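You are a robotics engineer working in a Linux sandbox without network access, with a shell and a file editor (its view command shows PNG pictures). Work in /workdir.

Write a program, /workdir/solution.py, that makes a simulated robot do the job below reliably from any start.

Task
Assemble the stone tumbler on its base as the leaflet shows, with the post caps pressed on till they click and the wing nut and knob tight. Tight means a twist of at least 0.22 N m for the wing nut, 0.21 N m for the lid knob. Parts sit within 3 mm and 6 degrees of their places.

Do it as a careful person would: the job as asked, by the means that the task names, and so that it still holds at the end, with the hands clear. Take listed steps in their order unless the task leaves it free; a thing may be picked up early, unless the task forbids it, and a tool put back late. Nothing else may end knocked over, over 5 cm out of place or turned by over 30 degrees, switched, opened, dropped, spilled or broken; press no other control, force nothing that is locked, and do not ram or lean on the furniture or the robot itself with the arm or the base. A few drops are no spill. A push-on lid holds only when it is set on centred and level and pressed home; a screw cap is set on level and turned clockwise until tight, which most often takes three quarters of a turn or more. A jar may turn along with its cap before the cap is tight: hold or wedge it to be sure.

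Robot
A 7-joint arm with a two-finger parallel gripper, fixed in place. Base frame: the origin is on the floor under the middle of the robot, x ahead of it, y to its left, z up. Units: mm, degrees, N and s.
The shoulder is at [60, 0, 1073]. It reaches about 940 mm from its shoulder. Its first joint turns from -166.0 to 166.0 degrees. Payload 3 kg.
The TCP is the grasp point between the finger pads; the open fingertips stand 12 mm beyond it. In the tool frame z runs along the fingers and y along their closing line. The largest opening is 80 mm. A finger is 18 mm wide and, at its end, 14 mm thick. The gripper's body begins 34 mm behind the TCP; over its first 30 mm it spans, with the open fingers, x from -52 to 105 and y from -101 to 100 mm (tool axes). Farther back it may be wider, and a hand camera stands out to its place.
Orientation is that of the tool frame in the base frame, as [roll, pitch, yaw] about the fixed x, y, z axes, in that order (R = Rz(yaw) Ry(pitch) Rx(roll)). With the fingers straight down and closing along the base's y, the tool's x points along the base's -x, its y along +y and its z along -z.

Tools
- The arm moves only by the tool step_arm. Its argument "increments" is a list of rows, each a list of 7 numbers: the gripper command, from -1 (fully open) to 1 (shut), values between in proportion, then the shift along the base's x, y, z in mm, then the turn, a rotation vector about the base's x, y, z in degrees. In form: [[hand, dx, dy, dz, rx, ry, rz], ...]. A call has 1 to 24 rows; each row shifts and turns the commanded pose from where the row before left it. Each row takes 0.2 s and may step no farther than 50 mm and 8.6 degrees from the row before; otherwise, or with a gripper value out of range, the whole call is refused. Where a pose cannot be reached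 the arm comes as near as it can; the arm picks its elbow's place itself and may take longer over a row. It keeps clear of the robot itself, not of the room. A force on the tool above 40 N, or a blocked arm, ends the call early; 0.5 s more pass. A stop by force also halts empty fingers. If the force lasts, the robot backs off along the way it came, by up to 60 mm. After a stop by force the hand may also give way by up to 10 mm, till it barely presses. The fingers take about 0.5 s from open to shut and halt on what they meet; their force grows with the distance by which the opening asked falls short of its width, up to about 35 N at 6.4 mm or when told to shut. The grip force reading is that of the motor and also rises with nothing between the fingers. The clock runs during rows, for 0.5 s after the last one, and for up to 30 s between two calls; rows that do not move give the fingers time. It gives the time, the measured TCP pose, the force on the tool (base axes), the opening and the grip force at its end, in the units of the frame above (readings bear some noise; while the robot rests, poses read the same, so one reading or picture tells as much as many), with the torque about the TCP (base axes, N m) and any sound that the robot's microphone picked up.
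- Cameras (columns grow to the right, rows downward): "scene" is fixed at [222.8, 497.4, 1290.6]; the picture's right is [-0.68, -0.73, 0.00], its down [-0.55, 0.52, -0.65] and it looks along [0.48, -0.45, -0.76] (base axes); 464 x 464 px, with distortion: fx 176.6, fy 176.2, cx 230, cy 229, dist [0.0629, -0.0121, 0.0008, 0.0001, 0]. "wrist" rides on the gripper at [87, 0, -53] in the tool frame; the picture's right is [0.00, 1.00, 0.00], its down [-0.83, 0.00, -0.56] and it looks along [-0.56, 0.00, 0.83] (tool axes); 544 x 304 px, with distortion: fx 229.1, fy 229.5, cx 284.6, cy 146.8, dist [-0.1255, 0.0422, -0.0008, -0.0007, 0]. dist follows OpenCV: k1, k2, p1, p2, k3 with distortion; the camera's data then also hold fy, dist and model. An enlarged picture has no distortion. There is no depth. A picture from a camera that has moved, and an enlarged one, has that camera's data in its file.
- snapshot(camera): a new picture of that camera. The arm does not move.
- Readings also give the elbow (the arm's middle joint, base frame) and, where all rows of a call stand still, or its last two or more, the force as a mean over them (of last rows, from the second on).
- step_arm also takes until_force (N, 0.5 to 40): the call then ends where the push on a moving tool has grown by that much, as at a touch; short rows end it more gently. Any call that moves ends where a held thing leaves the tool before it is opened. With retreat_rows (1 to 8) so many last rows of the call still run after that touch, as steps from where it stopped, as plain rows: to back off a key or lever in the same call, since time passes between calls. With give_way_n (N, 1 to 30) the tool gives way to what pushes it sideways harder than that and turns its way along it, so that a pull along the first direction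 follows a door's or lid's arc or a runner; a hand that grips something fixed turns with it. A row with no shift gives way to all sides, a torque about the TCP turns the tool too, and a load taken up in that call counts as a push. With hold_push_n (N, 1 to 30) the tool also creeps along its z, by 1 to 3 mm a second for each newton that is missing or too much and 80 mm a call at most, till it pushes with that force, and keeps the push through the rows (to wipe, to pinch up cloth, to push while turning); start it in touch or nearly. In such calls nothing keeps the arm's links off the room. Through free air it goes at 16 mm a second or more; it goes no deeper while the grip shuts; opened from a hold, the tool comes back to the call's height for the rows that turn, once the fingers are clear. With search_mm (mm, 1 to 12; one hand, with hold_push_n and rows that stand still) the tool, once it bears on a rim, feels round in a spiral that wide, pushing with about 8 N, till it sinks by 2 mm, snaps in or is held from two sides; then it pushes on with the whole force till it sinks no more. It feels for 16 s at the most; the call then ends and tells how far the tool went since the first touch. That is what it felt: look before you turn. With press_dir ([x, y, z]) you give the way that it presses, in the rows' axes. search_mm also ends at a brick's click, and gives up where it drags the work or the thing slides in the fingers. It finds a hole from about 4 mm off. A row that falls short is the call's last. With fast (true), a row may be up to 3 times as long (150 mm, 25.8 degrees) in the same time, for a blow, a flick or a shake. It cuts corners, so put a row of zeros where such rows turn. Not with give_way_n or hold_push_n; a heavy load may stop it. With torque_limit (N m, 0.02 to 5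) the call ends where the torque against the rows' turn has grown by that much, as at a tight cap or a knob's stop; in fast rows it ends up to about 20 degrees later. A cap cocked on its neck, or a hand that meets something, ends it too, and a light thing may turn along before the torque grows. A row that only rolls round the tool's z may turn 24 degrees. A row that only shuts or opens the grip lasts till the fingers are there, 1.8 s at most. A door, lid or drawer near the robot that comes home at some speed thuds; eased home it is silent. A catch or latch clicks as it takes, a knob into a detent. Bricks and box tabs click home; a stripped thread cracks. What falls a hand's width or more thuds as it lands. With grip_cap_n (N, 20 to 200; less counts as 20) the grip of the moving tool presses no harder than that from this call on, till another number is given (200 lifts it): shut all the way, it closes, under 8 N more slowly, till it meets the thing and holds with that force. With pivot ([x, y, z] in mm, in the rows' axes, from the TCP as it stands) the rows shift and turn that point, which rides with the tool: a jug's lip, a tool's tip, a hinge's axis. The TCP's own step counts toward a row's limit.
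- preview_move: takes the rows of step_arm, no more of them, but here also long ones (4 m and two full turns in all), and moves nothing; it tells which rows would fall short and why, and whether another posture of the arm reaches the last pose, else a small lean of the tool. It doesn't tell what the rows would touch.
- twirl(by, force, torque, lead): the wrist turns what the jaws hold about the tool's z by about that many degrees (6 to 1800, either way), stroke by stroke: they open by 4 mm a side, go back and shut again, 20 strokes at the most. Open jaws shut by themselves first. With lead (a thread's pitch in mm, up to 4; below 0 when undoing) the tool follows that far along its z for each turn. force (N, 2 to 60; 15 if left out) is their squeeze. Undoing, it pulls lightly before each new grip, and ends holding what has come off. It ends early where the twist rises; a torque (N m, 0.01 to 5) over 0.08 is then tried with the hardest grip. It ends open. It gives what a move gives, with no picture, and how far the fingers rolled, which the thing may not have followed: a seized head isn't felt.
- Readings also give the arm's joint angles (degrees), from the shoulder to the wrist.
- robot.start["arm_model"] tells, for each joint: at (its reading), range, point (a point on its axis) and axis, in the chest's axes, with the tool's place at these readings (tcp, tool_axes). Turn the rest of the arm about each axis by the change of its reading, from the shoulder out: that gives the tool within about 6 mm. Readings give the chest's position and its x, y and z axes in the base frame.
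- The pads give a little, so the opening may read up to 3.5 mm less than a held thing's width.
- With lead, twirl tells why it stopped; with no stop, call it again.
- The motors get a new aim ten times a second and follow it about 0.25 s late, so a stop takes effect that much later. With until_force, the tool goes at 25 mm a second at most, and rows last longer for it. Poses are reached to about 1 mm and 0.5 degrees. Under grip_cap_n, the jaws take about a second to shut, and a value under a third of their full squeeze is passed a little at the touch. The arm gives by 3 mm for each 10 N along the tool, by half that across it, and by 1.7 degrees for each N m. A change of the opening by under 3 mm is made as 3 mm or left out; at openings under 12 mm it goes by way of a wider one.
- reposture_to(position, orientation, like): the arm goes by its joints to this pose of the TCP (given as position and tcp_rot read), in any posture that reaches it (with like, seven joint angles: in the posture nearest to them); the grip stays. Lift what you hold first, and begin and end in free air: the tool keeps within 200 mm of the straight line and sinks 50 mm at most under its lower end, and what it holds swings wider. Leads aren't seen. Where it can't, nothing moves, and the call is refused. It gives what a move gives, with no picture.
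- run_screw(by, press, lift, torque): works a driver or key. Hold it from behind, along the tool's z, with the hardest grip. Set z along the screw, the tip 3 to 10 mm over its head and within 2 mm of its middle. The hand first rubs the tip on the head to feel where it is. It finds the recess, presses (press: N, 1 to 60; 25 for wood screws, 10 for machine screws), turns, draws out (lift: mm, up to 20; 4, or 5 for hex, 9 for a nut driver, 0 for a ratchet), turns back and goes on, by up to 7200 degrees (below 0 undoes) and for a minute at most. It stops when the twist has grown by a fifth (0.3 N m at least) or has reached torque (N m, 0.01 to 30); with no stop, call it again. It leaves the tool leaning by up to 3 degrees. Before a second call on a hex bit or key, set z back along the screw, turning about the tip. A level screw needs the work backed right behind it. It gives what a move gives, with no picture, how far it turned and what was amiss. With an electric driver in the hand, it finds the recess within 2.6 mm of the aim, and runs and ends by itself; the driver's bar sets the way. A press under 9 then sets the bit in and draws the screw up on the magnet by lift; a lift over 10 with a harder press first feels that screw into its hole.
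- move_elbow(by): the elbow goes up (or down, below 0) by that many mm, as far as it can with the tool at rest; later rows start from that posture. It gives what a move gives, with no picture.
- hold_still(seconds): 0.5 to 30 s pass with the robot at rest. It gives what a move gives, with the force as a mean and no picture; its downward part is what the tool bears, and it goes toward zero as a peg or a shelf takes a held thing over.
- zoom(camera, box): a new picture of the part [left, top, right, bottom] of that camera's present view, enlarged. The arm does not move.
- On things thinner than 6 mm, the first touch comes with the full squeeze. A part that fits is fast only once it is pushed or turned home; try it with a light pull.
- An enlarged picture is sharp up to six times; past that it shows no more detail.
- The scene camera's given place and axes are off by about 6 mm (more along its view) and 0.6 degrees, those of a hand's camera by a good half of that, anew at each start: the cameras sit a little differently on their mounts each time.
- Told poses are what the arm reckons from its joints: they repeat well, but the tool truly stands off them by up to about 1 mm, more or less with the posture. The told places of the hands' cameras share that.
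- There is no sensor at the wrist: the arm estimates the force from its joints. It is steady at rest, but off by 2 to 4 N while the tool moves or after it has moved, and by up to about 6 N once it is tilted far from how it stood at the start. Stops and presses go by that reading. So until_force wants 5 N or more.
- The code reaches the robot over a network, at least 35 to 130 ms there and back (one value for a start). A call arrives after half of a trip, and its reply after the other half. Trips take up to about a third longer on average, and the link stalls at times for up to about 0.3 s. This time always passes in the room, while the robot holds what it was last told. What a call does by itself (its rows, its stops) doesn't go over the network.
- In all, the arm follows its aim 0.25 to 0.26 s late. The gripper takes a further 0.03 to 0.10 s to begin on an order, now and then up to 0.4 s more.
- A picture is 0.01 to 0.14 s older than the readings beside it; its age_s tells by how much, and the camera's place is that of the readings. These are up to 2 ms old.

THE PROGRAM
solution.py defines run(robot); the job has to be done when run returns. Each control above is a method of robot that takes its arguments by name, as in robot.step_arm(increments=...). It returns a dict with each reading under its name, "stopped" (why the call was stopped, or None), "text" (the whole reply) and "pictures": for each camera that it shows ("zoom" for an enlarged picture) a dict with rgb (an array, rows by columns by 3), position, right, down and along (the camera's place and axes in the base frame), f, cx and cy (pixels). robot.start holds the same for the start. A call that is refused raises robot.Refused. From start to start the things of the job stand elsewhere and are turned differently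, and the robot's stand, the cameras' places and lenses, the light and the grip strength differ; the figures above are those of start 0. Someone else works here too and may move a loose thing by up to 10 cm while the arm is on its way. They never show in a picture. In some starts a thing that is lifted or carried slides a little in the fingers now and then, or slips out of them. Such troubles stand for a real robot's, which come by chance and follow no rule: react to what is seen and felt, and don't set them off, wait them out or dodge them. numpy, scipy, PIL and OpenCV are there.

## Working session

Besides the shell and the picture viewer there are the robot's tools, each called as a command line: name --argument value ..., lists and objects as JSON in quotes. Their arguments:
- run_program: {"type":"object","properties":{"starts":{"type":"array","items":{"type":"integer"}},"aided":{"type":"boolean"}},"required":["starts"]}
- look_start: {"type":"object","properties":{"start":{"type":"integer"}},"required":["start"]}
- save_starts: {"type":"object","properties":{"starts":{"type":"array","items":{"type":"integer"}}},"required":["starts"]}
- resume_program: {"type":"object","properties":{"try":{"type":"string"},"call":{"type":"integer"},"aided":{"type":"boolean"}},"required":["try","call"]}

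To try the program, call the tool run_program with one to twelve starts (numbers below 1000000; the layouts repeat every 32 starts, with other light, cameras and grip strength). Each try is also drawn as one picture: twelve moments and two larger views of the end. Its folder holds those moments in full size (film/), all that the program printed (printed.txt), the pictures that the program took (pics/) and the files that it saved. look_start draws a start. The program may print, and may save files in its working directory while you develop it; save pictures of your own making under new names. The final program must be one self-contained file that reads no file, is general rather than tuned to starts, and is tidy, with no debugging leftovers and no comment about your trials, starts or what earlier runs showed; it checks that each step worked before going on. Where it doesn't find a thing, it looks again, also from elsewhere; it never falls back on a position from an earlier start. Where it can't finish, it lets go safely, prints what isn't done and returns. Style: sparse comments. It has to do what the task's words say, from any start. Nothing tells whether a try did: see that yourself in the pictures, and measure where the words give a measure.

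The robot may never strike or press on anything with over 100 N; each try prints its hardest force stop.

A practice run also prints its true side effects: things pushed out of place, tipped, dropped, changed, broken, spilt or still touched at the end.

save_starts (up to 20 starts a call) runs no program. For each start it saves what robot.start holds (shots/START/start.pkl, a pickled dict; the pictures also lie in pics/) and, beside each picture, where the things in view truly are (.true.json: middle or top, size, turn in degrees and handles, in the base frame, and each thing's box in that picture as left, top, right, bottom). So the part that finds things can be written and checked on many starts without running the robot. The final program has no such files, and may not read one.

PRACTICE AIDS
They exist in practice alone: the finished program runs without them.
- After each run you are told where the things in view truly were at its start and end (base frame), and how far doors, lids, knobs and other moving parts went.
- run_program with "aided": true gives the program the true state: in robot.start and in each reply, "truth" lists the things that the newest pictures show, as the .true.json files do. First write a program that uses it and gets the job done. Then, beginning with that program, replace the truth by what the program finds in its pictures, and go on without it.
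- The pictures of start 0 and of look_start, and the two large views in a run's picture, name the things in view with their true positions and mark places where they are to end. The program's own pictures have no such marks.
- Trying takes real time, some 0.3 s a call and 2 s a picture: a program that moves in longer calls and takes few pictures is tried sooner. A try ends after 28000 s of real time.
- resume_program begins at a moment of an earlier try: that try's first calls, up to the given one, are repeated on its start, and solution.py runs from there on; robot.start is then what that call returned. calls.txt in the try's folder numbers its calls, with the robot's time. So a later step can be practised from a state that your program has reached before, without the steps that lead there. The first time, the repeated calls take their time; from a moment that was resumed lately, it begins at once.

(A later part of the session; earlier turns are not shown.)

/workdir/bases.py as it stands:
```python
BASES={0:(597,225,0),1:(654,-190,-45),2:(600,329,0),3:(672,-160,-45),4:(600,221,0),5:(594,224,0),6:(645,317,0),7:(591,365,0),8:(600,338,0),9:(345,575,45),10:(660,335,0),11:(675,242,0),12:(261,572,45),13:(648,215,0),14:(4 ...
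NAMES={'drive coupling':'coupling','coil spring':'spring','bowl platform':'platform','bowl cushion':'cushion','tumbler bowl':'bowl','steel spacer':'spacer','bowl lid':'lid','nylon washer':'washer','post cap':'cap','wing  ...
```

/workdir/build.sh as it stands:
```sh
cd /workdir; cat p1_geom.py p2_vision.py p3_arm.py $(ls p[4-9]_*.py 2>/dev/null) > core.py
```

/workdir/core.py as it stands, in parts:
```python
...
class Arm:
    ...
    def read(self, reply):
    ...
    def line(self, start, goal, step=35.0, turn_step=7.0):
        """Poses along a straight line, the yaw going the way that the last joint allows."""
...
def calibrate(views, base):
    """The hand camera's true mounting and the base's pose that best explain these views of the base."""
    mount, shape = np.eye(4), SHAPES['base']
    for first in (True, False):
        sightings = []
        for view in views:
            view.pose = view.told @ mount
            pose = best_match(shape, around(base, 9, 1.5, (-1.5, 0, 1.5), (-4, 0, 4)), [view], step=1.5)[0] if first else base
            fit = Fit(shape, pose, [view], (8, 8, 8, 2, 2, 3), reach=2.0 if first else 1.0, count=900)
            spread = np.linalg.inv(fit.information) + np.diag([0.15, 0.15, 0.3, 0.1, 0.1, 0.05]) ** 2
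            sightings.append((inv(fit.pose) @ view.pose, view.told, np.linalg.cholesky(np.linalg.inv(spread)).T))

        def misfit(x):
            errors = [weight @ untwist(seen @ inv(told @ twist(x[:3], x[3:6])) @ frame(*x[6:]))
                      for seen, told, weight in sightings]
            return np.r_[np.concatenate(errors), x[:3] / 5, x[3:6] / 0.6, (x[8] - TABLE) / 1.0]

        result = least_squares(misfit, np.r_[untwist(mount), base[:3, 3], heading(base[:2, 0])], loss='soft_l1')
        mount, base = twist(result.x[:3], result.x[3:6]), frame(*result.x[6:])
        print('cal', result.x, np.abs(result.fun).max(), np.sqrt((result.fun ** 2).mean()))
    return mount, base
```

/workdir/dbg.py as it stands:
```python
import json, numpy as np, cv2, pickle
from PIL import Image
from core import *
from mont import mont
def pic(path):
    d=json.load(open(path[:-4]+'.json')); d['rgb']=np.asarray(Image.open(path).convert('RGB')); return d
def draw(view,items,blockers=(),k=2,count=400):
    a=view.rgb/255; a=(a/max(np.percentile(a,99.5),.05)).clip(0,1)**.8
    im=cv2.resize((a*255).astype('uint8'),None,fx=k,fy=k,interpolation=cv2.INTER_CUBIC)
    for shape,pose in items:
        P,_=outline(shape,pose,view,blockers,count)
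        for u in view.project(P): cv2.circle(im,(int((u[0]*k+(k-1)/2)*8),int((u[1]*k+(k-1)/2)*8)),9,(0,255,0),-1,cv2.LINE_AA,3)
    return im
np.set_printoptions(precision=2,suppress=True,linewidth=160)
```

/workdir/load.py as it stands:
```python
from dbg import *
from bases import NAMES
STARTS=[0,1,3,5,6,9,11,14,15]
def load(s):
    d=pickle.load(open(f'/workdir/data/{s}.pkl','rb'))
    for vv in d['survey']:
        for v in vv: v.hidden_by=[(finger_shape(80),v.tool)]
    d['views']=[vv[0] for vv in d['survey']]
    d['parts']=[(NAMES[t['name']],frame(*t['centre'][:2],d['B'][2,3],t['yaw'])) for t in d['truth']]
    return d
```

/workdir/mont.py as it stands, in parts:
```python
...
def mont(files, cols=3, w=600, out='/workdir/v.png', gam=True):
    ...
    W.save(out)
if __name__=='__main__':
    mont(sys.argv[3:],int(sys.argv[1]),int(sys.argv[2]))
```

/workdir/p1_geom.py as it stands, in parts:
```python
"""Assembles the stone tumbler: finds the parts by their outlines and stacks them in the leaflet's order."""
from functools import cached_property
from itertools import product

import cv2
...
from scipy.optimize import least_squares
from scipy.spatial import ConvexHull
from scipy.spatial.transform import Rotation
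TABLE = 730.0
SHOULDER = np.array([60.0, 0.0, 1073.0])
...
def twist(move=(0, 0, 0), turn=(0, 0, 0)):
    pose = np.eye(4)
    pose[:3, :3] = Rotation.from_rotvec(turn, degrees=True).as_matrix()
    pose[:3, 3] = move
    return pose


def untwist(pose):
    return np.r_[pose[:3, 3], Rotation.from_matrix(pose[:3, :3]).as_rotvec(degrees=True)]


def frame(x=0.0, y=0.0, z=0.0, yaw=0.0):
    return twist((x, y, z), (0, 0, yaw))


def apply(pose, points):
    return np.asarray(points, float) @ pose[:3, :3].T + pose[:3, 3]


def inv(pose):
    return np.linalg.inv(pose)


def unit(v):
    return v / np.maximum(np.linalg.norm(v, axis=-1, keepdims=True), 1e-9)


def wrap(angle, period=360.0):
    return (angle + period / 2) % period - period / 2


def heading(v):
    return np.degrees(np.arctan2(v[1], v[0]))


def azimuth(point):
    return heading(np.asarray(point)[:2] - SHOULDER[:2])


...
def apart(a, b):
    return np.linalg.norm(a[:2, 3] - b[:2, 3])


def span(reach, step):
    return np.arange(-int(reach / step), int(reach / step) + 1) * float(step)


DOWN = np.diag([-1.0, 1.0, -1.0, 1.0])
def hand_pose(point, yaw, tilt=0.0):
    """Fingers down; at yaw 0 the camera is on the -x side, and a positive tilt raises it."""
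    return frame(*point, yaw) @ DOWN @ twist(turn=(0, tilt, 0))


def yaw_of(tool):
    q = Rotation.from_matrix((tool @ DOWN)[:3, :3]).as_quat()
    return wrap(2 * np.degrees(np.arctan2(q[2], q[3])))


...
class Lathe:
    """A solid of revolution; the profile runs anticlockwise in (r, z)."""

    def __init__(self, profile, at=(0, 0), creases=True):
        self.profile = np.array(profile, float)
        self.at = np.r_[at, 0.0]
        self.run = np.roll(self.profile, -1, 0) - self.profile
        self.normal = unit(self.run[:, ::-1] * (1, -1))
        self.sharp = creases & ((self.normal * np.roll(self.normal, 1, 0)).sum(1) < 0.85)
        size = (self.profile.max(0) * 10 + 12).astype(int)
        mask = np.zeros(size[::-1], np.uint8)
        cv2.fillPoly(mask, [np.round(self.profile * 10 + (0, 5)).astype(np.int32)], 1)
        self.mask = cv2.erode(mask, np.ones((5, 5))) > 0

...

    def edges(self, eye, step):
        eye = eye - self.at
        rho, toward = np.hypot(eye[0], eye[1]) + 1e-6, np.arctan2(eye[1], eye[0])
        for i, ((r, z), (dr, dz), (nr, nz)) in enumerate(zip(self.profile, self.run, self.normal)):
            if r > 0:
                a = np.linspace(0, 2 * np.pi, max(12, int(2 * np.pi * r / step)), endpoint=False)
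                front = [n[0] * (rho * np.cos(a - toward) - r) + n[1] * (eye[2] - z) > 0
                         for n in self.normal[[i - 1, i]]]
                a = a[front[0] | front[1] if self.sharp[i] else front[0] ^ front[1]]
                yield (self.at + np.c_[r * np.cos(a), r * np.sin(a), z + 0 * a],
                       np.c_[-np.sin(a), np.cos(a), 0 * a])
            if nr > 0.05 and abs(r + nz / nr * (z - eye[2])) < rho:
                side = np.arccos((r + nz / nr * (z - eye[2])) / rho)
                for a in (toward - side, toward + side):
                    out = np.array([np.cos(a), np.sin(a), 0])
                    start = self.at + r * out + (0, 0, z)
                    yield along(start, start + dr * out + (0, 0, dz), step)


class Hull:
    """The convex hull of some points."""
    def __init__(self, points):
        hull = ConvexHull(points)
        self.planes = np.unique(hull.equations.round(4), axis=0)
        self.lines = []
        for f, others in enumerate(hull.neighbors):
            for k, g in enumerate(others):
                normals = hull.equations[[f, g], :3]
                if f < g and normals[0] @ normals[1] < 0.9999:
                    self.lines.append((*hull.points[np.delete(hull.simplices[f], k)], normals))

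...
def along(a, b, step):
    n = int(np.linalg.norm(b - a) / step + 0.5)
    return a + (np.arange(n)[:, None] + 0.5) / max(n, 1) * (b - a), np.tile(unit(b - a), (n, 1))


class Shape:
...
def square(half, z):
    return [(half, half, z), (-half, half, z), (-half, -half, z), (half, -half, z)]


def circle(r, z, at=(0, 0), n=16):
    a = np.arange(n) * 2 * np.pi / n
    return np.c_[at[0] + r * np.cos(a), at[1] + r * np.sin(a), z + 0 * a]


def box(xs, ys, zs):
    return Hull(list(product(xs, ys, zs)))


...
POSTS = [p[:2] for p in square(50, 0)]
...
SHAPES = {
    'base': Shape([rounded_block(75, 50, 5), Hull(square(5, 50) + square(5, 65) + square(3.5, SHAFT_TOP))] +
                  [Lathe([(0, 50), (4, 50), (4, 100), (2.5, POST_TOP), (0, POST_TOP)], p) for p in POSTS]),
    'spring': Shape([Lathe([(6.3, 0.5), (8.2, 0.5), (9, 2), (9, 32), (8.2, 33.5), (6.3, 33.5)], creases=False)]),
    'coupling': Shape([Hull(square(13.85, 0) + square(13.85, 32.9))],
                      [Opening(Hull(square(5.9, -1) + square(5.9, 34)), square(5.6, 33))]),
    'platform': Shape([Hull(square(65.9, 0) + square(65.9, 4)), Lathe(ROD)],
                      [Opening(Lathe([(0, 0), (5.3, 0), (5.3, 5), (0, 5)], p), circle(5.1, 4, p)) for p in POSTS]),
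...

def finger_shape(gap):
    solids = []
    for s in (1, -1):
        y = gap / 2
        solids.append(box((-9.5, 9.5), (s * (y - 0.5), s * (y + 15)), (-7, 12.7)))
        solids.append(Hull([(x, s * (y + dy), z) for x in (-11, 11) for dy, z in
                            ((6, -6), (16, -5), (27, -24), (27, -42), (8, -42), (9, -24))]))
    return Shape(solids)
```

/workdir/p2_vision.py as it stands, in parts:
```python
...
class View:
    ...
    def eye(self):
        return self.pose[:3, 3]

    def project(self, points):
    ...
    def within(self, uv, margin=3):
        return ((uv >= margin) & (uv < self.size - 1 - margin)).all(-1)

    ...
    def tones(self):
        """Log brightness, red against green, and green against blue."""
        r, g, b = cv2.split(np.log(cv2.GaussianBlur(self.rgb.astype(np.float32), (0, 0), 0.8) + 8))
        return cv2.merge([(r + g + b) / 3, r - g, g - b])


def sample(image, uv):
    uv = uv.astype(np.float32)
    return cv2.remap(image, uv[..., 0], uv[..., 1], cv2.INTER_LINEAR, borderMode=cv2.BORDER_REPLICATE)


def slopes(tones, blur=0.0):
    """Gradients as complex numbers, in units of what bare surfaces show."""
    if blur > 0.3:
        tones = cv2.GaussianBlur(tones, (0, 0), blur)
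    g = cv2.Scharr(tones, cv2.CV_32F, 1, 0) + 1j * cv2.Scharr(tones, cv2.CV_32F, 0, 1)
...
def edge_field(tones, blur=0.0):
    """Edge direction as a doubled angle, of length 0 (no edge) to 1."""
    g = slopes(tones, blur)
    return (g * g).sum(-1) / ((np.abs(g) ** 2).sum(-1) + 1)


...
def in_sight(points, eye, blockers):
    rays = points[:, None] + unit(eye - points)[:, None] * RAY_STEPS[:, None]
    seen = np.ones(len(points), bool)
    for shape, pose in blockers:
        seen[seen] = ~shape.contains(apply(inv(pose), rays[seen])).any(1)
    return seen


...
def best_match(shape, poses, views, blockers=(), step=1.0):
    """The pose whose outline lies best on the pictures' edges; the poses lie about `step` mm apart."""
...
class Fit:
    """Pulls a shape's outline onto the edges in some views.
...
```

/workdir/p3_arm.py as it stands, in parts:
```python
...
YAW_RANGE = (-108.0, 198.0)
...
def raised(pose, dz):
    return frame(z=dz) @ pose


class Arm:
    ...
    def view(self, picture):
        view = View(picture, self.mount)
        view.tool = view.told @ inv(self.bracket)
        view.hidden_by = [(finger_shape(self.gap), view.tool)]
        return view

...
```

```bash
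cd /workdir; cat > p4_find.py <<'E'


# ---------------------------------------------------------------- finding things

class Look(NamedTuple):
    """How a kind of thing is told: a top face (height, inner and outer radius) and its tone against the table."""
    face: tuple
    tone: tuple
    spread: tuple
    period: float = 0


LOOKS = {
    'base': Look((47, 15, 65), (-0.3, -0.1, -0.1), (0.5, 0.05, 0.05), 90),
    'spring': Look((32, 5, 9), (-0.1, 0.1, 0.42), (0.45, 0.08, 0.18)),
    'coupling': Look((33, 8, 13), (0, 0.67, 0.07), (0.45, 0.25, 0.12), 90),
    'platform': Look((4, 20, 60), (0.3, -0.02, -0.01), (1.0, 0.06, 0.08), 90),
    'cap': Look((19, 0, 7), (-0.55, -0.03, -0.03), (0.28, 0.06, 0.06)),
    'cushion': Look((10, 10, 25), (-0.55, -0.04, -0.03), (0.25, 0.06, 0.06)),
    'bowl': Look((75, 20, 72), (-0.6, -0.36, -0.45), (0.6, 0.15, 0.18)),
    'spacer': Look((10, 7, 13), (0.2, -0.02, -0.02), (0.6, 0.06, 0.08)),
    'nut': Look((12, 6, 9), (-0.1, 0.11, 0.38), (0.45, 0.08, 0.18), 180),
    'lid': Look((10, 25, 70), (0, 0.15, 0.73), (0.4, 0.08, 0.25)),
    'washer': Look((10, 5, 11), (0.4, -0.01, 0.02), (0.22, 0.06, 0.06)),
    'knob': Look((17, 0, 13), (-0.2, 0.7, 0.06), (0.45, 0.25, 0.12)),
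}


def likeness(look, contrast):
    return np.exp(-0.5 * (((contrast - look.tone) / look.spread) ** 2).sum(-1))


@cache
def stencil(kind, yaw, step):
    """The outline of the top face, as weights for an edge field."""
    points, tangents = SHAPES[kind].edges(np.array([0.01, 0.02, 1e4]), step / 2)
    keep = np.abs(points[:, 2] - LOOKS[kind].face[0]) < 8
    turn = np.exp(1j * np.radians(yaw))
    cells, tangents = (turn * (v[keep, 0] + 1j * v[keep, 1]) for v in (points / step, tangents))
    n = int(np.abs(cells).max()) + 2
    weights = np.zeros((2 * n + 1, 2 * n + 1), np.complex64)
    np.add.at(weights, (np.round(cells.imag).astype(int) + n, np.round(cells.real).astype(int) + n), -tangents ** 2)
    return weights / len(cells)


def ground_tone(tones, size):
    middle, gain = np.median(tones[::4, ::4], (0, 1)), np.float32([60, 250, 250])
    coarse = np.clip((tones[::2, ::2] - middle) * gain + 128.5, 0, 255).astype(np.uint8)
    coarse = cv2.medianBlur(coarse, int(size / 4) * 2 + 1).astype(np.float32)
    return cv2.resize((coarse - 128) / gain + middle, tones.shape[1::-1])


def likely_places(kind, views, middle, reach, count):
    """Poses within `reach` (along x and y) of `middle` where the top face seems to show."""
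    look = LOOKS[kind]
    z, inner, outer = look.face
    step = 1.25 if outer < 20 else 2.0 if outer < 50 else 3.0
    x, y = np.meshgrid(span(reach[0] + 2 * outer, step), span(reach[1] + 2 * outer, step))
    face = apply(middle, np.stack([x, y, z + 0 * x], -1))
    r = np.hypot(*np.meshgrid(span(outer, step), span(outer, step)))
    patch = np.float32((r >= inner) & (r <= outer))
    yaws = np.arange(0, look.period, 240 / outer if outer > 20 else 15) if look.period else [0]
    field, colour, weights = 0, 0, 0.1
    for view in views:
        uv = view.project(face)
        tones = sample(view.tones, uv)
        weight = sample(view.clear, uv) * view.within(uv) * (0.05 + unit(view.eye - face)[..., 2] ** 6)
        like = likeness(look, tones - ground_tone(tones, (5 * outer + 20) / step))
        field = field + weight * edge_field(tones, 0.7)
        colour, weights = colour + weight * like, weights + weight
    edges = np.array([sum(cv2.filter2D(np.float32(part(field / weights)), -1, part(stencil(kind, yaw, step)).copy())
                          for part in (np.real, np.imag)) for yaw in yaws])
    score = (edges.max(0) + 0.05) * cv2.filter2D(colour / weights, -1, patch / patch.sum())
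    score[(np.abs(x) > reach[0]) | (np.abs(y) > reach[1])] = 0
    places = []
    while len(places) < count and score.max() > 0.02:
        i = np.unravel_index(score.argmax(), score.shape)
        places.append((middle @ frame(x[i], y[i], 0, yaws[edges[:, i[0], i[1]].argmax()]), score[i]))
        score[np.hypot(x - x[i], y - y[i]) < 1.2 * outer + 5] = 0
    return places


def around(pose, reach, step, yaws=(0,), lifts=(0,)):
    return [pose @ frame(x, y, z, yaw) for x in span(reach, step) for y in span(reach, step)
            for z in lifts for yaw in yaws]


def colour_match(kind, pose, views, blockers=()):
    look = LOOKS[kind]
    z, inner, outer = look.face
    face = apply(pose, np.vstack([circle(r, z + 1) for r in np.linspace(inner + 0.5, outer - 0.5, 3)]))
    ground = apply(pose, np.vstack([circle(outer * k + 10, z, n=30) for k in (1.2, 1.8, 2.4)]))
    likes = []
    for view in views:
        uv = view.project(face[in_sight(face, view.eye, [*view.hidden_by, *blockers])])
        tones = [sample(view.tones, p[None, view.within(p)])[0] for p in (uv, view.project(ground)) if view.within(p).sum() > 10]
        if len(tones) == 2:
            likes.append(likeness(look, np.median(tones[0], 0) - np.median(tones[1], 0)))
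    return np.mean(likes) if likes else 0.0


def identify(kind, pose, views, blockers=(), reach=2.5, step=1.25):
    """The best pose near this one for a thing that stands on the table, and how well the views bear it out."""
    shape, look = SHAPES[kind], LOOKS[kind]
    views = [v for v in views if v.within(v.project(apply(pose, (0, 0, look.face[0]))))]
    views = sorted(views, key=lambda v: -unit(v.eye - pose[:3, 3])[2])[:4]
    turn = np.degrees(step / (look.face[2] + 6))
    yaws = span(max(2.1 * turn, 2), turn) if look.period else (0,)
    pose, score = best_match(shape, around(pose, reach, step, yaws), views, blockers, step)
    return pose, score, colour_match(kind, pose, views, blockers)


def calibrate(views, base):
    """The hand camera's true mounting and the base's pose that best explain these views of the base."""
    mount, shape = np.eye(4), SHAPES['base']
    for first in (True, False):
        sightings = []
        for view in views:
            view.pose = view.told @ mount
            pose = best_match(shape, around(base, 9, 1.5, (-1.5, 0, 1.5), (-4, 0, 4)), [view], step=1.5)[0] if first else base
            fit = Fit(shape, pose, [view], (8, 8, 8, 2, 2, 3), reach=2.0 if first else 1.0, count=900)
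            spread = np.linalg.inv(fit.information) + np.diag([0.15, 0.15, 0.3, 0.1, 0.1, 0.05]) ** 2
            sightings.append((inv(fit.pose) @ view.pose, view.told, np.linalg.cholesky(np.linalg.inv(spread)).T))

        def misfit(x):
            errors = [weight @ untwist(seen @ inv(told @ twist(x[:3], x[3:6])) @ frame(*x[6:]))
                      for seen, told, weight in sightings]
            return np.r_[np.concatenate(errors), x[:3] / 5, x[3:6] / 0.6, (x[8] - TABLE) / 1.0]

        result = least_squares(misfit, np.r_[untwist(mount), base[:3, 3], heading(base[:2, 0])], loss='soft_l1')
        mount, base = twist(result.x[:3], result.x[3:6]), frame(*result.x[6:])
        print('cal', result.x, np.abs(result.fun).max(), np.sqrt((result.fun ** 2).mean()))
    return mount, base
E
python3 - <<'E'
import re
s=open('/workdir/p1_geom.py').read()
s=s.replace("from functools import cached_property\nfrom itertools import product\n","from functools import cache, cached_property\nfrom itertools import product\nfrom typing import NamedTuple\n")
s=s.replace("""        hull = ConvexHull(points)
        self.planes""","""        hull = ConvexHull(points)
        self.corners = hull.points[hull.vertices]
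        self.planes""")
open('/workdir/p1_geom.py','w').write(s)
s=open('/workdir/p2_vision.py').read()
s=s.replace("""        return cv2.merge([(r + g + b) / 3, r - g, g - b])
""","""        return cv2.merge([(r + g + b) / 3, r - g, g - b])

    @cached_property
    def clear(self):
        \"\"\"1 where the fingers don't hide the scene, else 0.\"\"\"
        mask = np.ones(self.rgb.shape[:2], np.float32)
        for shape, pose in self.hidden_by:
            for solid in shape.solids:
                corners = self.project(apply(pose, solid.corners)).round().astype(np.int32)
                cv2.fillConvexPoly(mask, cv2.convexHull(corners), 0)
        return mask
""")
open('/workdir/p2_vision.py','w').write(s)
E
sh build.sh; cat > t6.py <<'E'
from load import *
import sys,time
N={'spring':4,'cap':4}
R={k:([],[]) for k in LOOKS}
for s in STARTS:
    d=load(s); t=time.time(); bl=[(SHAPES['base'],d['B'])]; mid=d['B']@frame(-50,0)
    for k in LOOKS:
        if k=='base': continue
        tr=[p for kk,p in d['parts'] if kk==k]; hit=0
        for p,s1 in likely_places(k,d['views'],mid,(270,480),N.get(k,1)+4):
            q,sc,c=identify(k,p,d['views'],bl)
            near=min([(apart(q,x),kk) for kk,x in d['parts']+[('base',d['B'])]]); ok=any(apart(q,x)<4 for x in tr) or(not tr and c>.5 and near[0]>20)
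            R[k][0 if ok else 1].append((round(sc*c**.5,2),round(s1,2),round(sc,2),round(c,2),s,near[1] if near[0]<(100 if near[1] in('base','bowl','lid','platform') else 20) else '-',round(near[0]))); hit+=ok
        if hit<len(tr): print('MISS',s,k)
    print(s,round(time.time()-t),end='; ')
for k,(a,b) in R.items():
    if a: print('\n',k,'true',*[' '.join(map(str,x))+' |' for x in sorted(a)[:3]],'\n   false',*[' '.join(map(str,x))+' |' for x in sorted(b)[::-1][:6]],end='')
E
python3 t6.py
```

```text
0 18; 1 17; 3 15; 5 17; 6 16; 9 19; 11 18; 14 19; 15 19; 
 spring true 0.48 0.27 0.57 0.72 14 spring 2 | 0.53 0.32 0.61 0.75 0 spring 1 | 0.59 0.32 0.72 0.67 9 spring 1 | 
   false 0.25 0.2 0.37 0.47 11 nut 6 | 0.24 0.17 0.44 0.3 6 nut 1 | 0.23 0.21 0.4 0.32 5 nut 1 | 0.22 0.27 0.39 0.31 15 nut 2 | 0.22 0.1 0.34 0.44 11 nut 7 | 0.2 0.2 0.32 0.41 9 lid 65 |
 coupling true 0.46 0.54 0.57 0.64 6 coupling 2 | 0.56 0.48 0.69 0.65 0 coupling 2 | 0.58 0.55 0.71 0.66 9 coupling 0 | 
   false 0.3 0.17 0.41 0.53 14 knob 8 | 0.26 0.17 0.4 0.43 1 - 55 | 0.25 0.15 0.39 0.41 6 knob 3 | 0.17 0.11 0.27 0.39 11 knob 3 | 0.16 0.15 0.31 0.29 5 - 57 | 0.16 0.05 0.27 0.36 1 - 64 |
 platform true 0.49 0.61 0.57 0.75 0 platform 2 | 0.53 0.64 0.62 0.74 3 platform 1 | 0.54 0.67 0.64 0.72 5 platform 1 | 
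   false 0.28 0.31 0.3 0.92 15 - 270 | 0.28 0.3 0.3 0.88 5 - 192 | 0.26 0.3 0.27 0.96 6 - 201 | 0.25 0.28 0.26 0.94 9 - 195 | 0.24 0.29 0.25 0.94 11 - 169 | 0.24 0.28 0.28 0.7 0 - 210 |
 cap true 0.51 0.39 0.59 0.74 5 cap 2 | 0.54 0.46 0.63 0.74 3 cap 1 | 0.54 0.54 0.62 0.75 6 cap 1 | 
   false 0.32 0.19 0.34 0.89 3 cushion 1 | 0.3 0.16 0.33 0.84 15 cushion 18 | 0.3 0.15 0.4 0.56 14 cushion 17 | 0.27 0.15 0.35 0.59 3 cushion 17 | 0.26 0.26 0.31 0.72 11 cushion 1 | 0.21 0.22 0.35 0.38 9 cushion 3 |
 cushion true 0.5 0.69 0.58 0.72 5 cushion 1 | 0.53 0.68 0.59 0.82 11 cushion 1 | 0.59 0.73 0.65 0.82 1 cushion 1 | 
   false 0.17 0.1 0.29 0.33 1 cap 16 | 0.17 0.06 0.31 0.29 9 bowl 12 | 0.16 0.1 0.3 0.28 3 cap 18 | 0.15 0.1 0.19 0.55 3 platform 100 | 0.13 0.07 0.24 0.31 5 bowl 15 | 0.13 0.07 0.21 0.4 15 - 73 |
 bowl true 0.47 0.53 0.56 0.7 6 bowl 1 | 0.47 0.54 0.58 0.67 0 bowl 1 | 0.48 0.51 0.6 0.65 9 bowl 2 | 
   false 0.0 0.02 0.0 0.0 15 bowl 94 |
 spacer true 0.42 0.63 0.46 0.82 0 spacer 3 | 0.58 0.72 0.63 0.87 6 spacer 2 | 0.59 0.67 0.8 0.54 1 spacer 1 | 
   false 0.66 0.73 0.71 0.87 11 washer 1 | 0.63 0.71 0.67 0.87 15 washer 0 | 0.62 0.73 0.64 0.93 5 washer 1 | 0.6 0.72 0.64 0.87 1 washer 0 | 0.58 0.7 0.61 0.89 14 washer 1 | 0.58 0.7 0.6 0.91 6 washer 2 |
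 nut true 0.33 0.31 0.4 0.67 9 nut 1 | 0.37 0.3 0.44 0.69 3 nut 1 | 0.4 0.27 0.57 0.5 6 nut 2 | 
   false 0.25 0.21 0.28 0.79 1 spring 2 | 0.24 0.16 0.27 0.78 1 spring 2 | 0.22 0.18 0.25 0.8 11 spring 1 | 0.21 0.18 0.25 0.74 14 spring 3 | 0.21 0.18 0.24 0.78 11 spring 2 | 0.21 0.18 0.24 0.76 0 spring 1 |
 lid true 0.57 0.67 0.66 0.74 6 lid 1 | 0.61 0.73 0.71 0.74 5 lid 1 | 0.66 0.76 0.76 0.74 1 lid 1 | 
   false 0.01 0.03 0.07 0.03 9 lid 95 | 0.0 0.04 0.03 0.0 3 - 58 | 0.0 0.03 0.07 0.0 14 - 88 | 0.0 0.03 0.05 0.0 15 - 100 | 0.0 0.03 0.04 0.0 11 lid 96 | 0.0 0.03 0.03 0.0 9 - 57 |
 washer true 0.54 0.71 0.67 0.63 9 washer 0 | 0.75 0.82 0.78 0.94 6 washer 2 | 0.76 0.76 0.77 0.97 0 washer 1 | 
   false 0.58 0.51 0.72 0.64 1 spacer 1 | 0.43 0.24 0.68 0.39 11 spacer 1 | 0.39 0.28 0.61 0.42 9 spacer 0 | 0.38 0.27 0.61 0.4 3 spacer 1 | 0.38 0.25 0.66 0.33 14 spacer 1 | 0.37 0.23 0.6 0.37 15 spacer 1 |
 knob true 0.53 0.63 0.66 0.65 5 - 65 | 0.55 0.63 0.67 0.68 15 knob 0 | 0.57 0.7 0.76 0.55 1 - 53 | 
   false 0.53 0.37 0.57 0.85 15 coupling 3 | 0.51 0.32 0.54 0.9 11 coupling 1 | 0.48 0.34 0.59 0.66 1 coupling 1 | 0.47 0.4 0.54 0.76 5 coupling 6 | 0.4 0.3 0.44 0.82 14 coupling 5 | 0.39 0.18 0.53 0.56 5 coupling 16 |
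```

```bash
cd /workdir; cat > t7.py <<'E'
from load import *
tiles=[]
for s in STARTS:
    d=load(s); step=1.5; V,U=np.meshgrid(np.arange(480,-480,-step),np.arange(400,-330,-step)); P=apply(d['B'],np.stack([U,V,0*U+2],-1)); ims=[];ws=[]
    for v in d['views']:
        uv=v.project(P); w=sample(v.clear,uv)*v.within(uv)*unit(v.eye-P)[...,2]**16; im=sample(v.rgb,uv).astype('f4'); c=np.hypot(U,V)<260; g=np.median(im[(w>.05)&c]); ims.append(im/g*120*w[...,None]); ws.append(w)
    im=(sum(ims)/(sum(ws)+1e-9)[...,None]).clip(0,255).astype('uint8')
    for u in(150,200,250): cv2.line(im,(0,int((400-u)/step)),(60,int((400-u)/step)),(255,0,0),1)
    cv2.putText(im,str(s),(5,20),0,.7,(255,255,0),2); tiles.append(im)
mont(tiles,3,640,gam=False)
E
python3 t7.py
```

```text
(no output)
```

View /workdir/v.png

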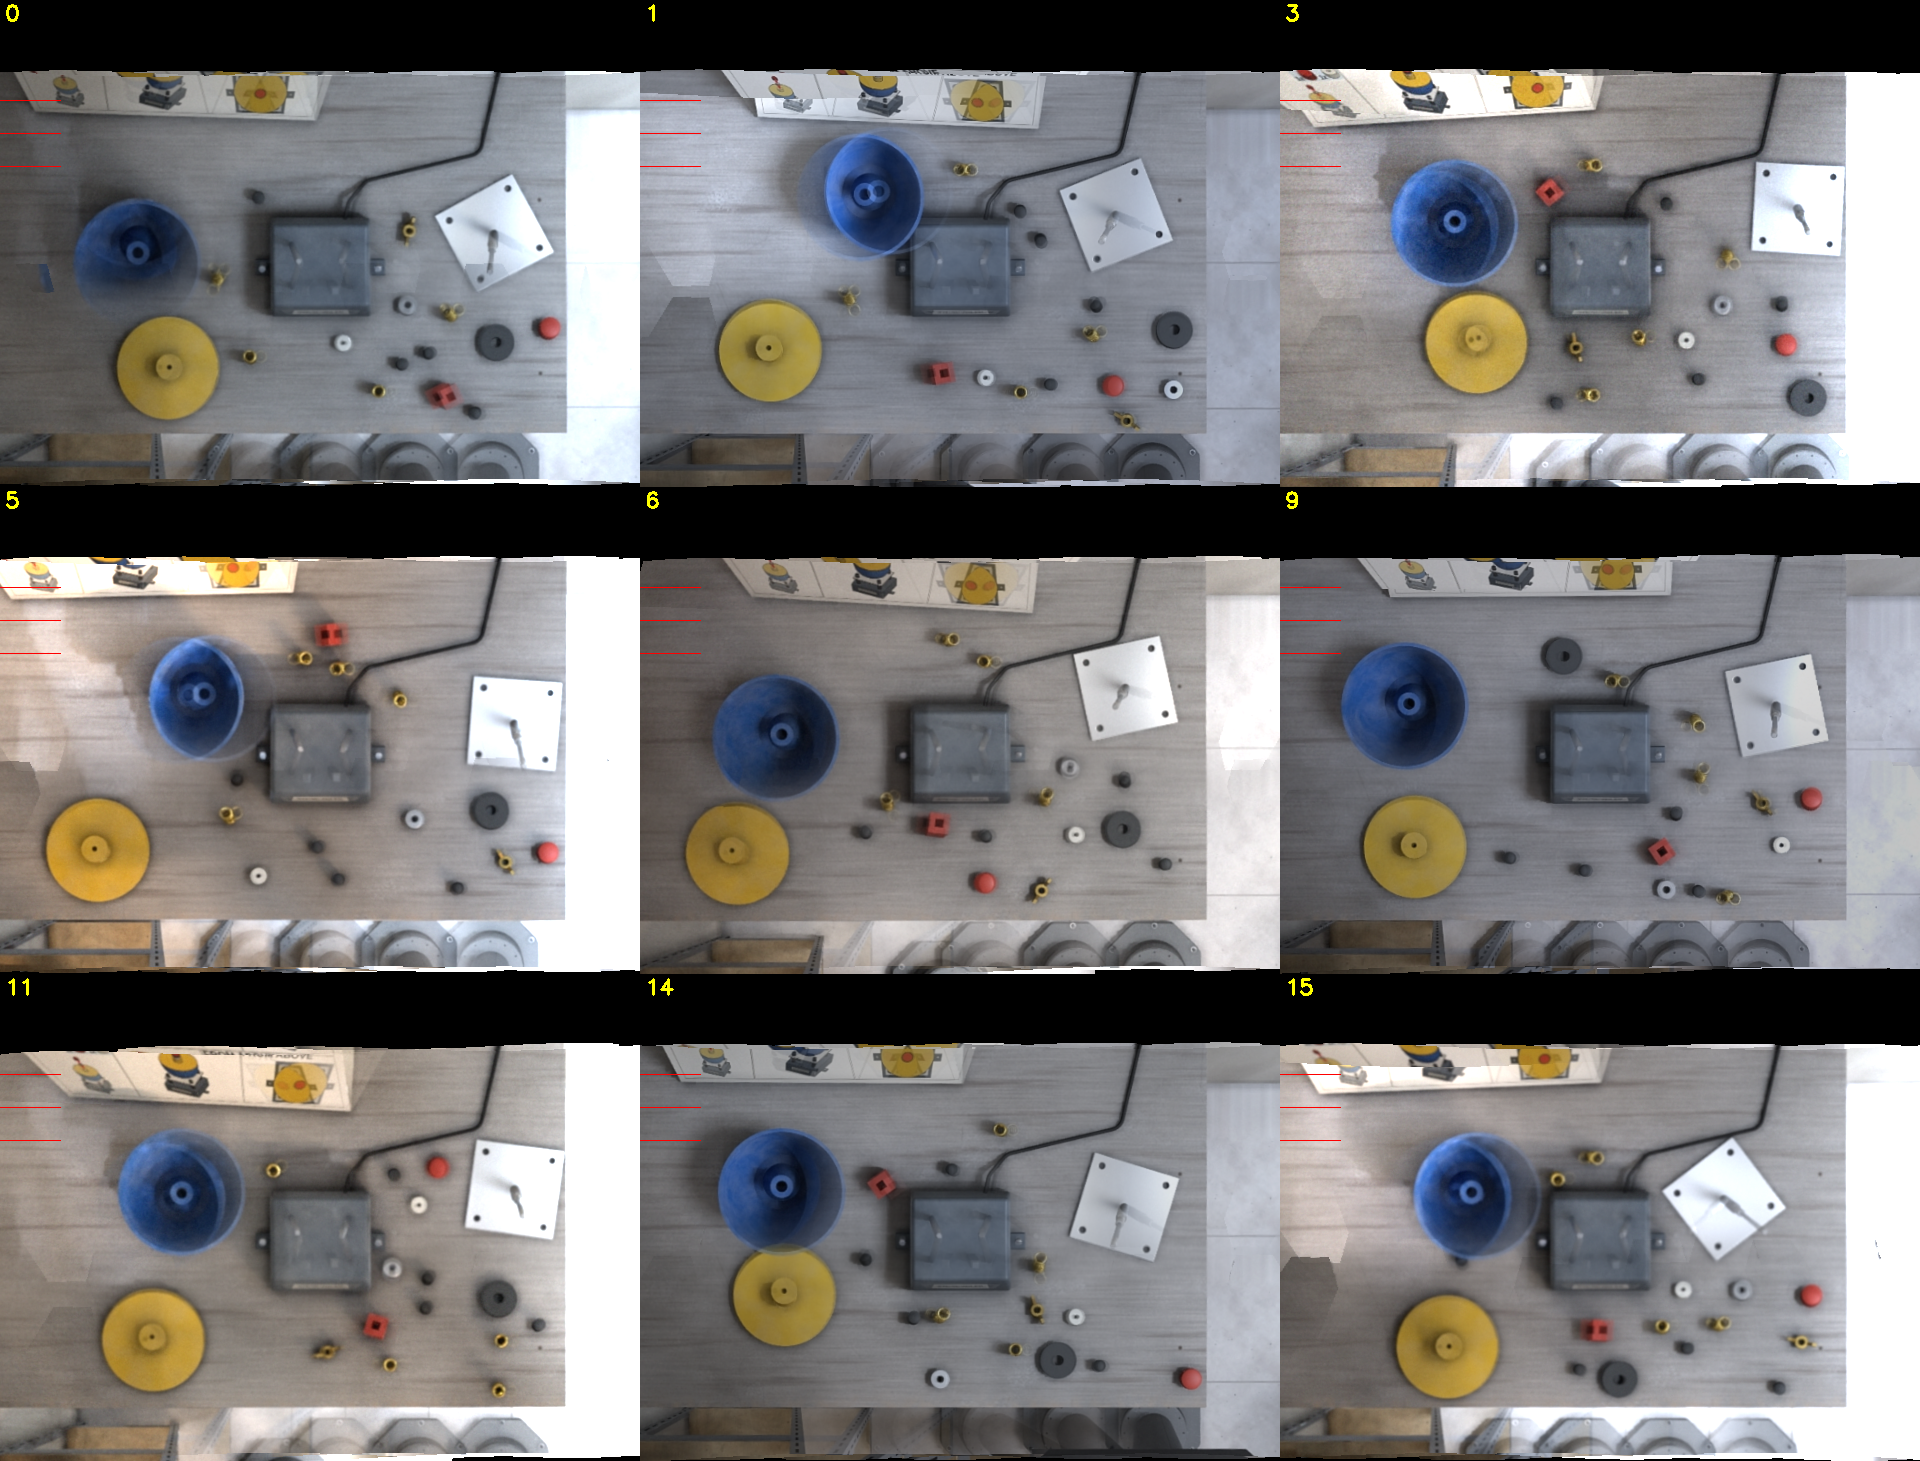

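```bash
cd /workdir
python3 - <<'E'
s=open('/workdir/p1_geom.py').read()
s=s.replace("""    def edges(self, eye, step):
        eye = eye - self.at
""","""    def skin(self, step):
        rings = np.vstack([np.linspace(p, p + d, int(np.hypot(*d) / step) + 2) for p, d in zip(self.profile, self.run)])
        return np.vstack([circle(r, z, self.at, int(2 * np.pi * r / step) + 1) for r, z in rings])

    def edges(self, eye, step):
        eye = eye - self.at
""")
s=s.replace("""    def edges(self, eye, step):
        for a, b, normals in self.lines:
""","""    def skin(self, step):
        axes = [np.linspace(a, b, int((b - a) / step) + 2) for a, b in zip(self.corners.min(0), self.corners.max(0))]
        points = np.stack(np.meshgrid(*axes), -1).reshape(-1, 3)
        depth = reduce(np.maximum, (points @ plane[:3] + plane[3] for plane in self.planes))
        points = points[np.abs(depth) < step / 2]
        beyond = points @ self.planes[:, :3].T + self.planes[:, 3]
        faces = points - beyond.max(1, keepdims=True) * self.planes[beyond.argmax(1), :3]
        return np.vstack([faces, self.corners, *(along(a, b, step)[0] for a, b, _ in self.lines)])

    def edges(self, eye, step):
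        for a, b, normals in self.lines:
""")
s=s.replace("""    def edges(self, eye, step):
        pieces = [e""","""    @cache
    def skin(self, step):
        return np.vstack([s.skin(step) for s in self.solids])

    def edges(self, eye, step):
        pieces = [e""")
s=s.replace("import cache, cached_property","import cache, cached_property, reduce").replace("import ConvexHull","import ConvexHull, KDTree")
s=s.replace("def finger_shape(gap):","@cache\ndef finger_shape(gap):")
open('/workdir/p1_geom.py','w').write(s)
s=open('/workdir/p3_arm.py').read()
s=s.replace("finger_shape(self.gap)","finger_shape(round(self.gap))")
open('/workdir/p3_arm.py','w').write(s)
E
cat > p5_plan.py <<'E'


# ---------------------------------------------------------------- room for the hand

CABLE = np.array([(75, -40, 25), (128, -68, 6), (172, -237, 6), (292, -267, 6)], float)
FIXTURES = Shape([box((-13, 13), (-98, 98), (0, 9)),
                  *(Hull([p + d for p in pair for d in square(3, 0) + square(3, -6)]) for pair in zip(CABLE, CABLE[1:])),
                  Hull([(u, v, z) for v in (-130, 480) for u, z in ((195, 0), (195, 4), (380, 215), (384, 215))]),
                  box((-430, -380), (190, 240), (480, 500))])
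HAND = Shape([Hull([(x * w, y * 102, z) for x in (1, -1) for y in (1, -1) for w, z in ((18, -34.3), (20, -60), (15, -98))]),
              Hull([(x * w, y * 34, z) for x in (1, -1) for y in (1, -1) for w, z in ((18, -34.3), (20, -60), (32, -103))]),
              Lathe([(0, 0), (45, 0), (45, 70), (0, 70)], at=(0, 0, -175)),
              box((-53, -18), (-17, 17), (-87, -45)),
              Hull([(92 + x, y, -64 + z) for x, z in ((0, 18), (18, 0), (0, -18), (-18, 0)) for y in (-16, 16)]),
              Hull([(x, y, z + dz) for x, z in ((30, -95), (85, -72)) for y in (-12, 12) for dz in (-7, 7)])])
MARGINS = (2, 4, 7, 12)
CRAMP = np.array([np.inf, 7.0, 2.5, 0.7, 0.0])
LINK_RADIUS = 55.0


def wrist_centres(tools):
    """Where the last joint sits and where the two before it cross."""
    z = tools[:, :3, 2]
    last = tools[:, :3, 3] - 207 * z
    back = SHOULDER + (0, 0, 150) - last
    return last, last + 88 * unit(back - z * (back * z).sum(1, keepdims=True))


def strain(tools):
    """A cost that grows toward the limits of the arm's reach and of its last joint."""
    stretch = np.linalg.norm(wrist_centres(tools)[1] - SHOULDER, axis=1)
    roll = np.array([abs(wrap(yaw_of(t) - azimuth(t[:3, 3]) - np.mean(YAW_RANGE))) for t in tools])
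    cost = (np.maximum(stretch - 660, 0) / 28) ** 2 + (np.maximum(310 - stretch, 0) / 45) ** 2 + (roll / 170) ** 4
    return np.where((stretch < 712) & (stretch > 215) & (roll < np.ptp(YAW_RANGE) / 2), cost, np.inf)


class Terrain:
    """The heights of these (shape, pose) pairs, as a hand that comes straight down meets them."""

    def __init__(self, things, near):
        points = np.vstack([apply(pose, shape.skin(2.5)) for shape, pose in things])
        self.corner = np.round(near[:2, 3]) - 300
        self.points = points[(np.abs(points[:, :2] - near[:2, 3]) < 450).all(1)]
        heights = np.zeros((601, 601), np.float32)
        np.maximum.at(heights, self.cells(self.points), self.points[:, 2])
        self.maps = [cv2.dilate(heights, cv2.getStructuringElement(cv2.MORPH_ELLIPSE, (2 * m + 1,) * 2)) for m in MARGINS]
        self.tall = KDTree(np.vstack([self.points[self.points[:, 2] > TABLE + 30][::5], (0, 0, 0)]), balanced_tree=False)

    def cells(self, points):
        index = np.clip(points[..., :2] - self.corner + 0.5, 0, 600).astype(int)
        return index[..., 0], index[..., 1]

    def shortfalls(self, tools, cloud, pad):
        """How far each pose would have to rise to keep each of the margins."""
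        points = cloud @ tools[:, :3, :3].transpose(0, 2, 1) + tools[:, None, :3, 3]
        cells = self.cells(points)
        return np.array([(np.maximum(m[cells], TABLE - 2) + pad - points[..., 2]).max(1) for m in self.maps]).T

    def hand_shortfalls(self, tools, gap):
        return np.maximum(self.shortfalls(tools, HAND.skin(6), 3.0),
                          self.shortfalls(tools, finger_shape(round(gap)).skin(5), 0.0))

    def link_cost(self, tools):
        last, wrist = wrist_centres(tools)
        side, forearm = unit(np.cross(tools[:, :3, 2], wrist - last)), unit(SHOULDER + (0, 0, 100) - wrist)
        centres = np.array([(last + wrist) / 2, *(wrist + s * side + f * forearm for s in (-35, 35) for f in (0, 60, 120, 180))])
        room = self.tall.query(centres, distance_upper_bound=LINK_RADIUS + 30)[0].min(0) - LINK_RADIUS
        return np.where(room > 0, (np.maximum(25 - room, 0) / 12) ** 2, np.inf)

    def cost(self, tools, gap):
        """Infinite for poses that are out of reach or would touch."""
        tools = np.array(tools)
        cost = strain(tools) + self.link_cost(tools)
        open_ = np.isfinite(cost)
        if open_.any():
            cost[open_] += CRAMP[(self.hand_shortfalls(tools[open_], gap) <= 0).sum(1)]
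        return cost


# ---------------------------------------------------------------- ways to hold the parts

class Hold(NamedTuple):
    """The pads meet the part at `level`, `depth` beyond the TCP; the fingertips stay above `floor`."""
    width: float
    levels: tuple
    depth: float = 8.0
    floor: float = 0.0
    tilt_cost: float = 1.0
    yaws: tuple = tuple(range(0, 360, 10))
    aside: float = 0.0


HOLDS = {
    'spring': Hold(18, (25, 32), 3, tilt_cost=0.5),
    'coupling': Hold(27.7, (25, 32), 3, tilt_cost=0.5, yaws=(0, 90, 180, 270)),
    'platform': Hold(5, (102,), 3, tilt_cost=0.5),
    'cap': Hold(17.5, (11, 16), 5),
    'cushion': Hold(54, (5,)),
    'bowl': Hold(4, (64,), 3, tilt_cost=0.2, aside=71.6),
    'spacer': Hold(27.5, (5,)),
    'nut': Hold(19, (6,), yaws=tuple(side + d for side in (0, 180) for d in range(-30, 31, 10))),
    'lid': Hold(35.6, (16,), floor=10),
    'washer': Hold(23.5, (5,)),
    'knob': Hold(30.8, (6,)),
}
TILTS = (-30, -20, -10, 0, 8, 16, 24, 32, 40)


def opening(kind):
    return max(HOLDS[kind].width + 9, 20)


def grips(kind):
    """(tool pose in the part's frame, cost) for each way to hold the part, apart from the yaw."""
    hold = HOLDS[kind]
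    for (rank, level), tilt, side in product(enumerate(hold.levels), TILTS, {hold.aside, -hold.aside}):
        tool = hand_pose((0, side, level), 0, tilt) @ frame(z=-hold.depth)
        lowest = apply(tool, [(9, 0, 12), (-9, 0, 12)])[:, 2].min()
        yield raised(tool, max(hold.floor + 1.5 - lowest, 0)), 1.5 * rank + hold.tilt_cost * (tilt / 16) ** 2
E
python3 - <<'E'
s=open('/workdir/p1_geom.py').read()
s=s.replace("""    def __init__(self, profile, at=(0, 0), creases=True):""","""    def __init__(self, profile, at=(0, 0, 0), creases=True):""").replace("self.at = np.r_[at, 0.0]","self.at = np.r_[at, 0.0][:3]")
s=s.replace("circle(r, z, self.at, int(2 * np.pi * r / step) + 1) for r, z in rings])","circle(r, z, n=int(2 * np.pi * r / step) + 1) for r, z in rings]) + self.at")
open('/workdir/p1_geom.py','w').write(s)
E
sh build.sh; cat > t8.py <<'E'
from load import *
import time,sys
ORDER=['spring','coupling','platform','cap','cushion','bowl','spacer','nut','lid','washer','knob']
Z=dict(spring=50,coupling=50,platform=84.3,cap=89,cushion=88.5,bowl=98.8,spacer=139,nut=149,lid=168,washer=196,knob=206)
def best(k,p,things):
    T=Terrain(things,p); G=list(grips(k)); ys=HOLDS[k].yaws
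    tools=[p@frame(yaw=y)@g for g,c in G for y in ys]; c=T.cost(tools,opening(k)).reshape(len(G),-1)+np.array([c for g,c in G])[:,None]
    i=np.unravel_index(c.argmin(),c.shape); return c[i],untwist(G[i[0]][0]@DOWN)[4]
def check(B,parts,tag):
    fixed=[(SHAPES['base'],B),(FIXTURES,B)]; loose=list(parts); out=[]
    for k in ORDER:
        mine=[x for x in loose if x[0]==k]; n=0
        while mine:
            r=[best(k,x[1],fixed+[(SHAPES[a],b) for a,b in loose if b is not x[1]]) for x in mine]; j=int(np.argmin([c for c,_ in r])); x=mine.pop(j); loose=[y for y in loose if y is not x]
            if r[j][0]>4.5:
                early=best(k,x[1],fixed[:7]+[(SHAPES[a],b) for a,b in parts if b is not x[1] and a not in('spring','coupling')]) if ORDER.index(k)>2 else (np.nan,0)
                out.append(f"{k}{apply(inv(B),x[1][:3,3])[:2].round()} r{np.linalg.norm(x[1][:2,3]-SHOULDER[:2]):.0f} c{r[j][0]:.1f} t{r[j][1]:.0f} early {early[0]:.1f}")
            fixed.append((SHAPES[k],B@frame(*(POSTS[n] if k in('spring','cap') else (0,0)),Z[k]))); n+=1
    print(tag,'; '.join(out),flush=True)
if __name__=='__main__':
  for s in STARTS:
    d=load(s); t=time.time(); check(d['B'],d['parts'],s)
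  print(time.time()-t,len(HAND.skin(6)),len(FIXTURES.skin(2.5)))
E
python3 t8.py
```

```text
0 
1 cap[ 86. -90.] r669 c4.9 t24 early 2.8
3 coupling[115.  77.] r786 cinf t-30 early nan
5 
6 
9 cushion[147.  55.] r800 cinf t-30 early 2.3
11 spring[109.  72.] r823 cinf t-30 early nan
14 
15 spring[96. 66.] r759 cinf t-30 early nan
12.484079599380493 4519 66202
```

```bash
cd /workdir; cat > t9.py <<'E'
from t8 import *
import core
for s,k,uv in((3,'coupling',(115,77)),(11,'spring',(109,72)),(15,'spring',(96,66)),(9,'cushion',(147,55))):
    d=load(s); B=d['B']; fixed=[(SHAPES['base'],B),(FIXTURES,B)]
    x=min(d['parts'],key=lambda x:apart(x[1],B@frame(*uv)))
    for tilts in((-30,-20,-10,0,8,16,24,32,40),(-30,-20,-10,0,8,16,24,32,40,48,56,64)):
        core.TILTS=tilts
        print(s,k,'all',np.array(best(k,x[1],fixed+[(SHAPES[a],b) for a,b in d['parts'] if b is not x[1]])),'no bowl',np.array(best(k,x[1],fixed+[(SHAPES[a],b) for a,b in d['parts'] if b is not x[1] and a!='bowl'])),'alone',np.array(best(k,x[1],fixed)))
    b=[x for x in d['parts'] if x[0]=='bowl'][0]; print('  bowl',np.array(best('bowl',b[1],fixed+[(SHAPES[a],c) for a,c in d['parts'] if a!='bowl'])))
E
python3 t9.py
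```

```text
3 coupling all [7.69 8.  ] no bowl [  3. -10.] alone [  3. -10.]
3 coupling all [7.69 8.  ] no bowl [  3. -10.] alone [  3. -10.]
  bowl [  0.19 -10.  ]
11 spring all [ inf -30.] no bowl [  5.78 -10.  ] alone [  5.78 -10.  ]
11 spring all [ inf -30.] no bowl [  5.78 -10.  ] alone [  5.78 -10.  ]
  bowl [  0.71 -30.  ]
15 spring all [ inf -30.] no bowl [1.2 0. ] alone [1.2 0. ]
15 spring all [ inf -30.] no bowl [1.2 0. ] alone [1.2 0. ]
  bowl [0. 0.]
9 cushion all [2.29 8.  ] no bowl [2.29 8.  ] alone [2.29 8.  ]
9 cushion all [2.29 8.  ] no bowl [2.29 8.  ] alone [2.29 8.  ]
  bowl [  0.39 -20.  ]
```

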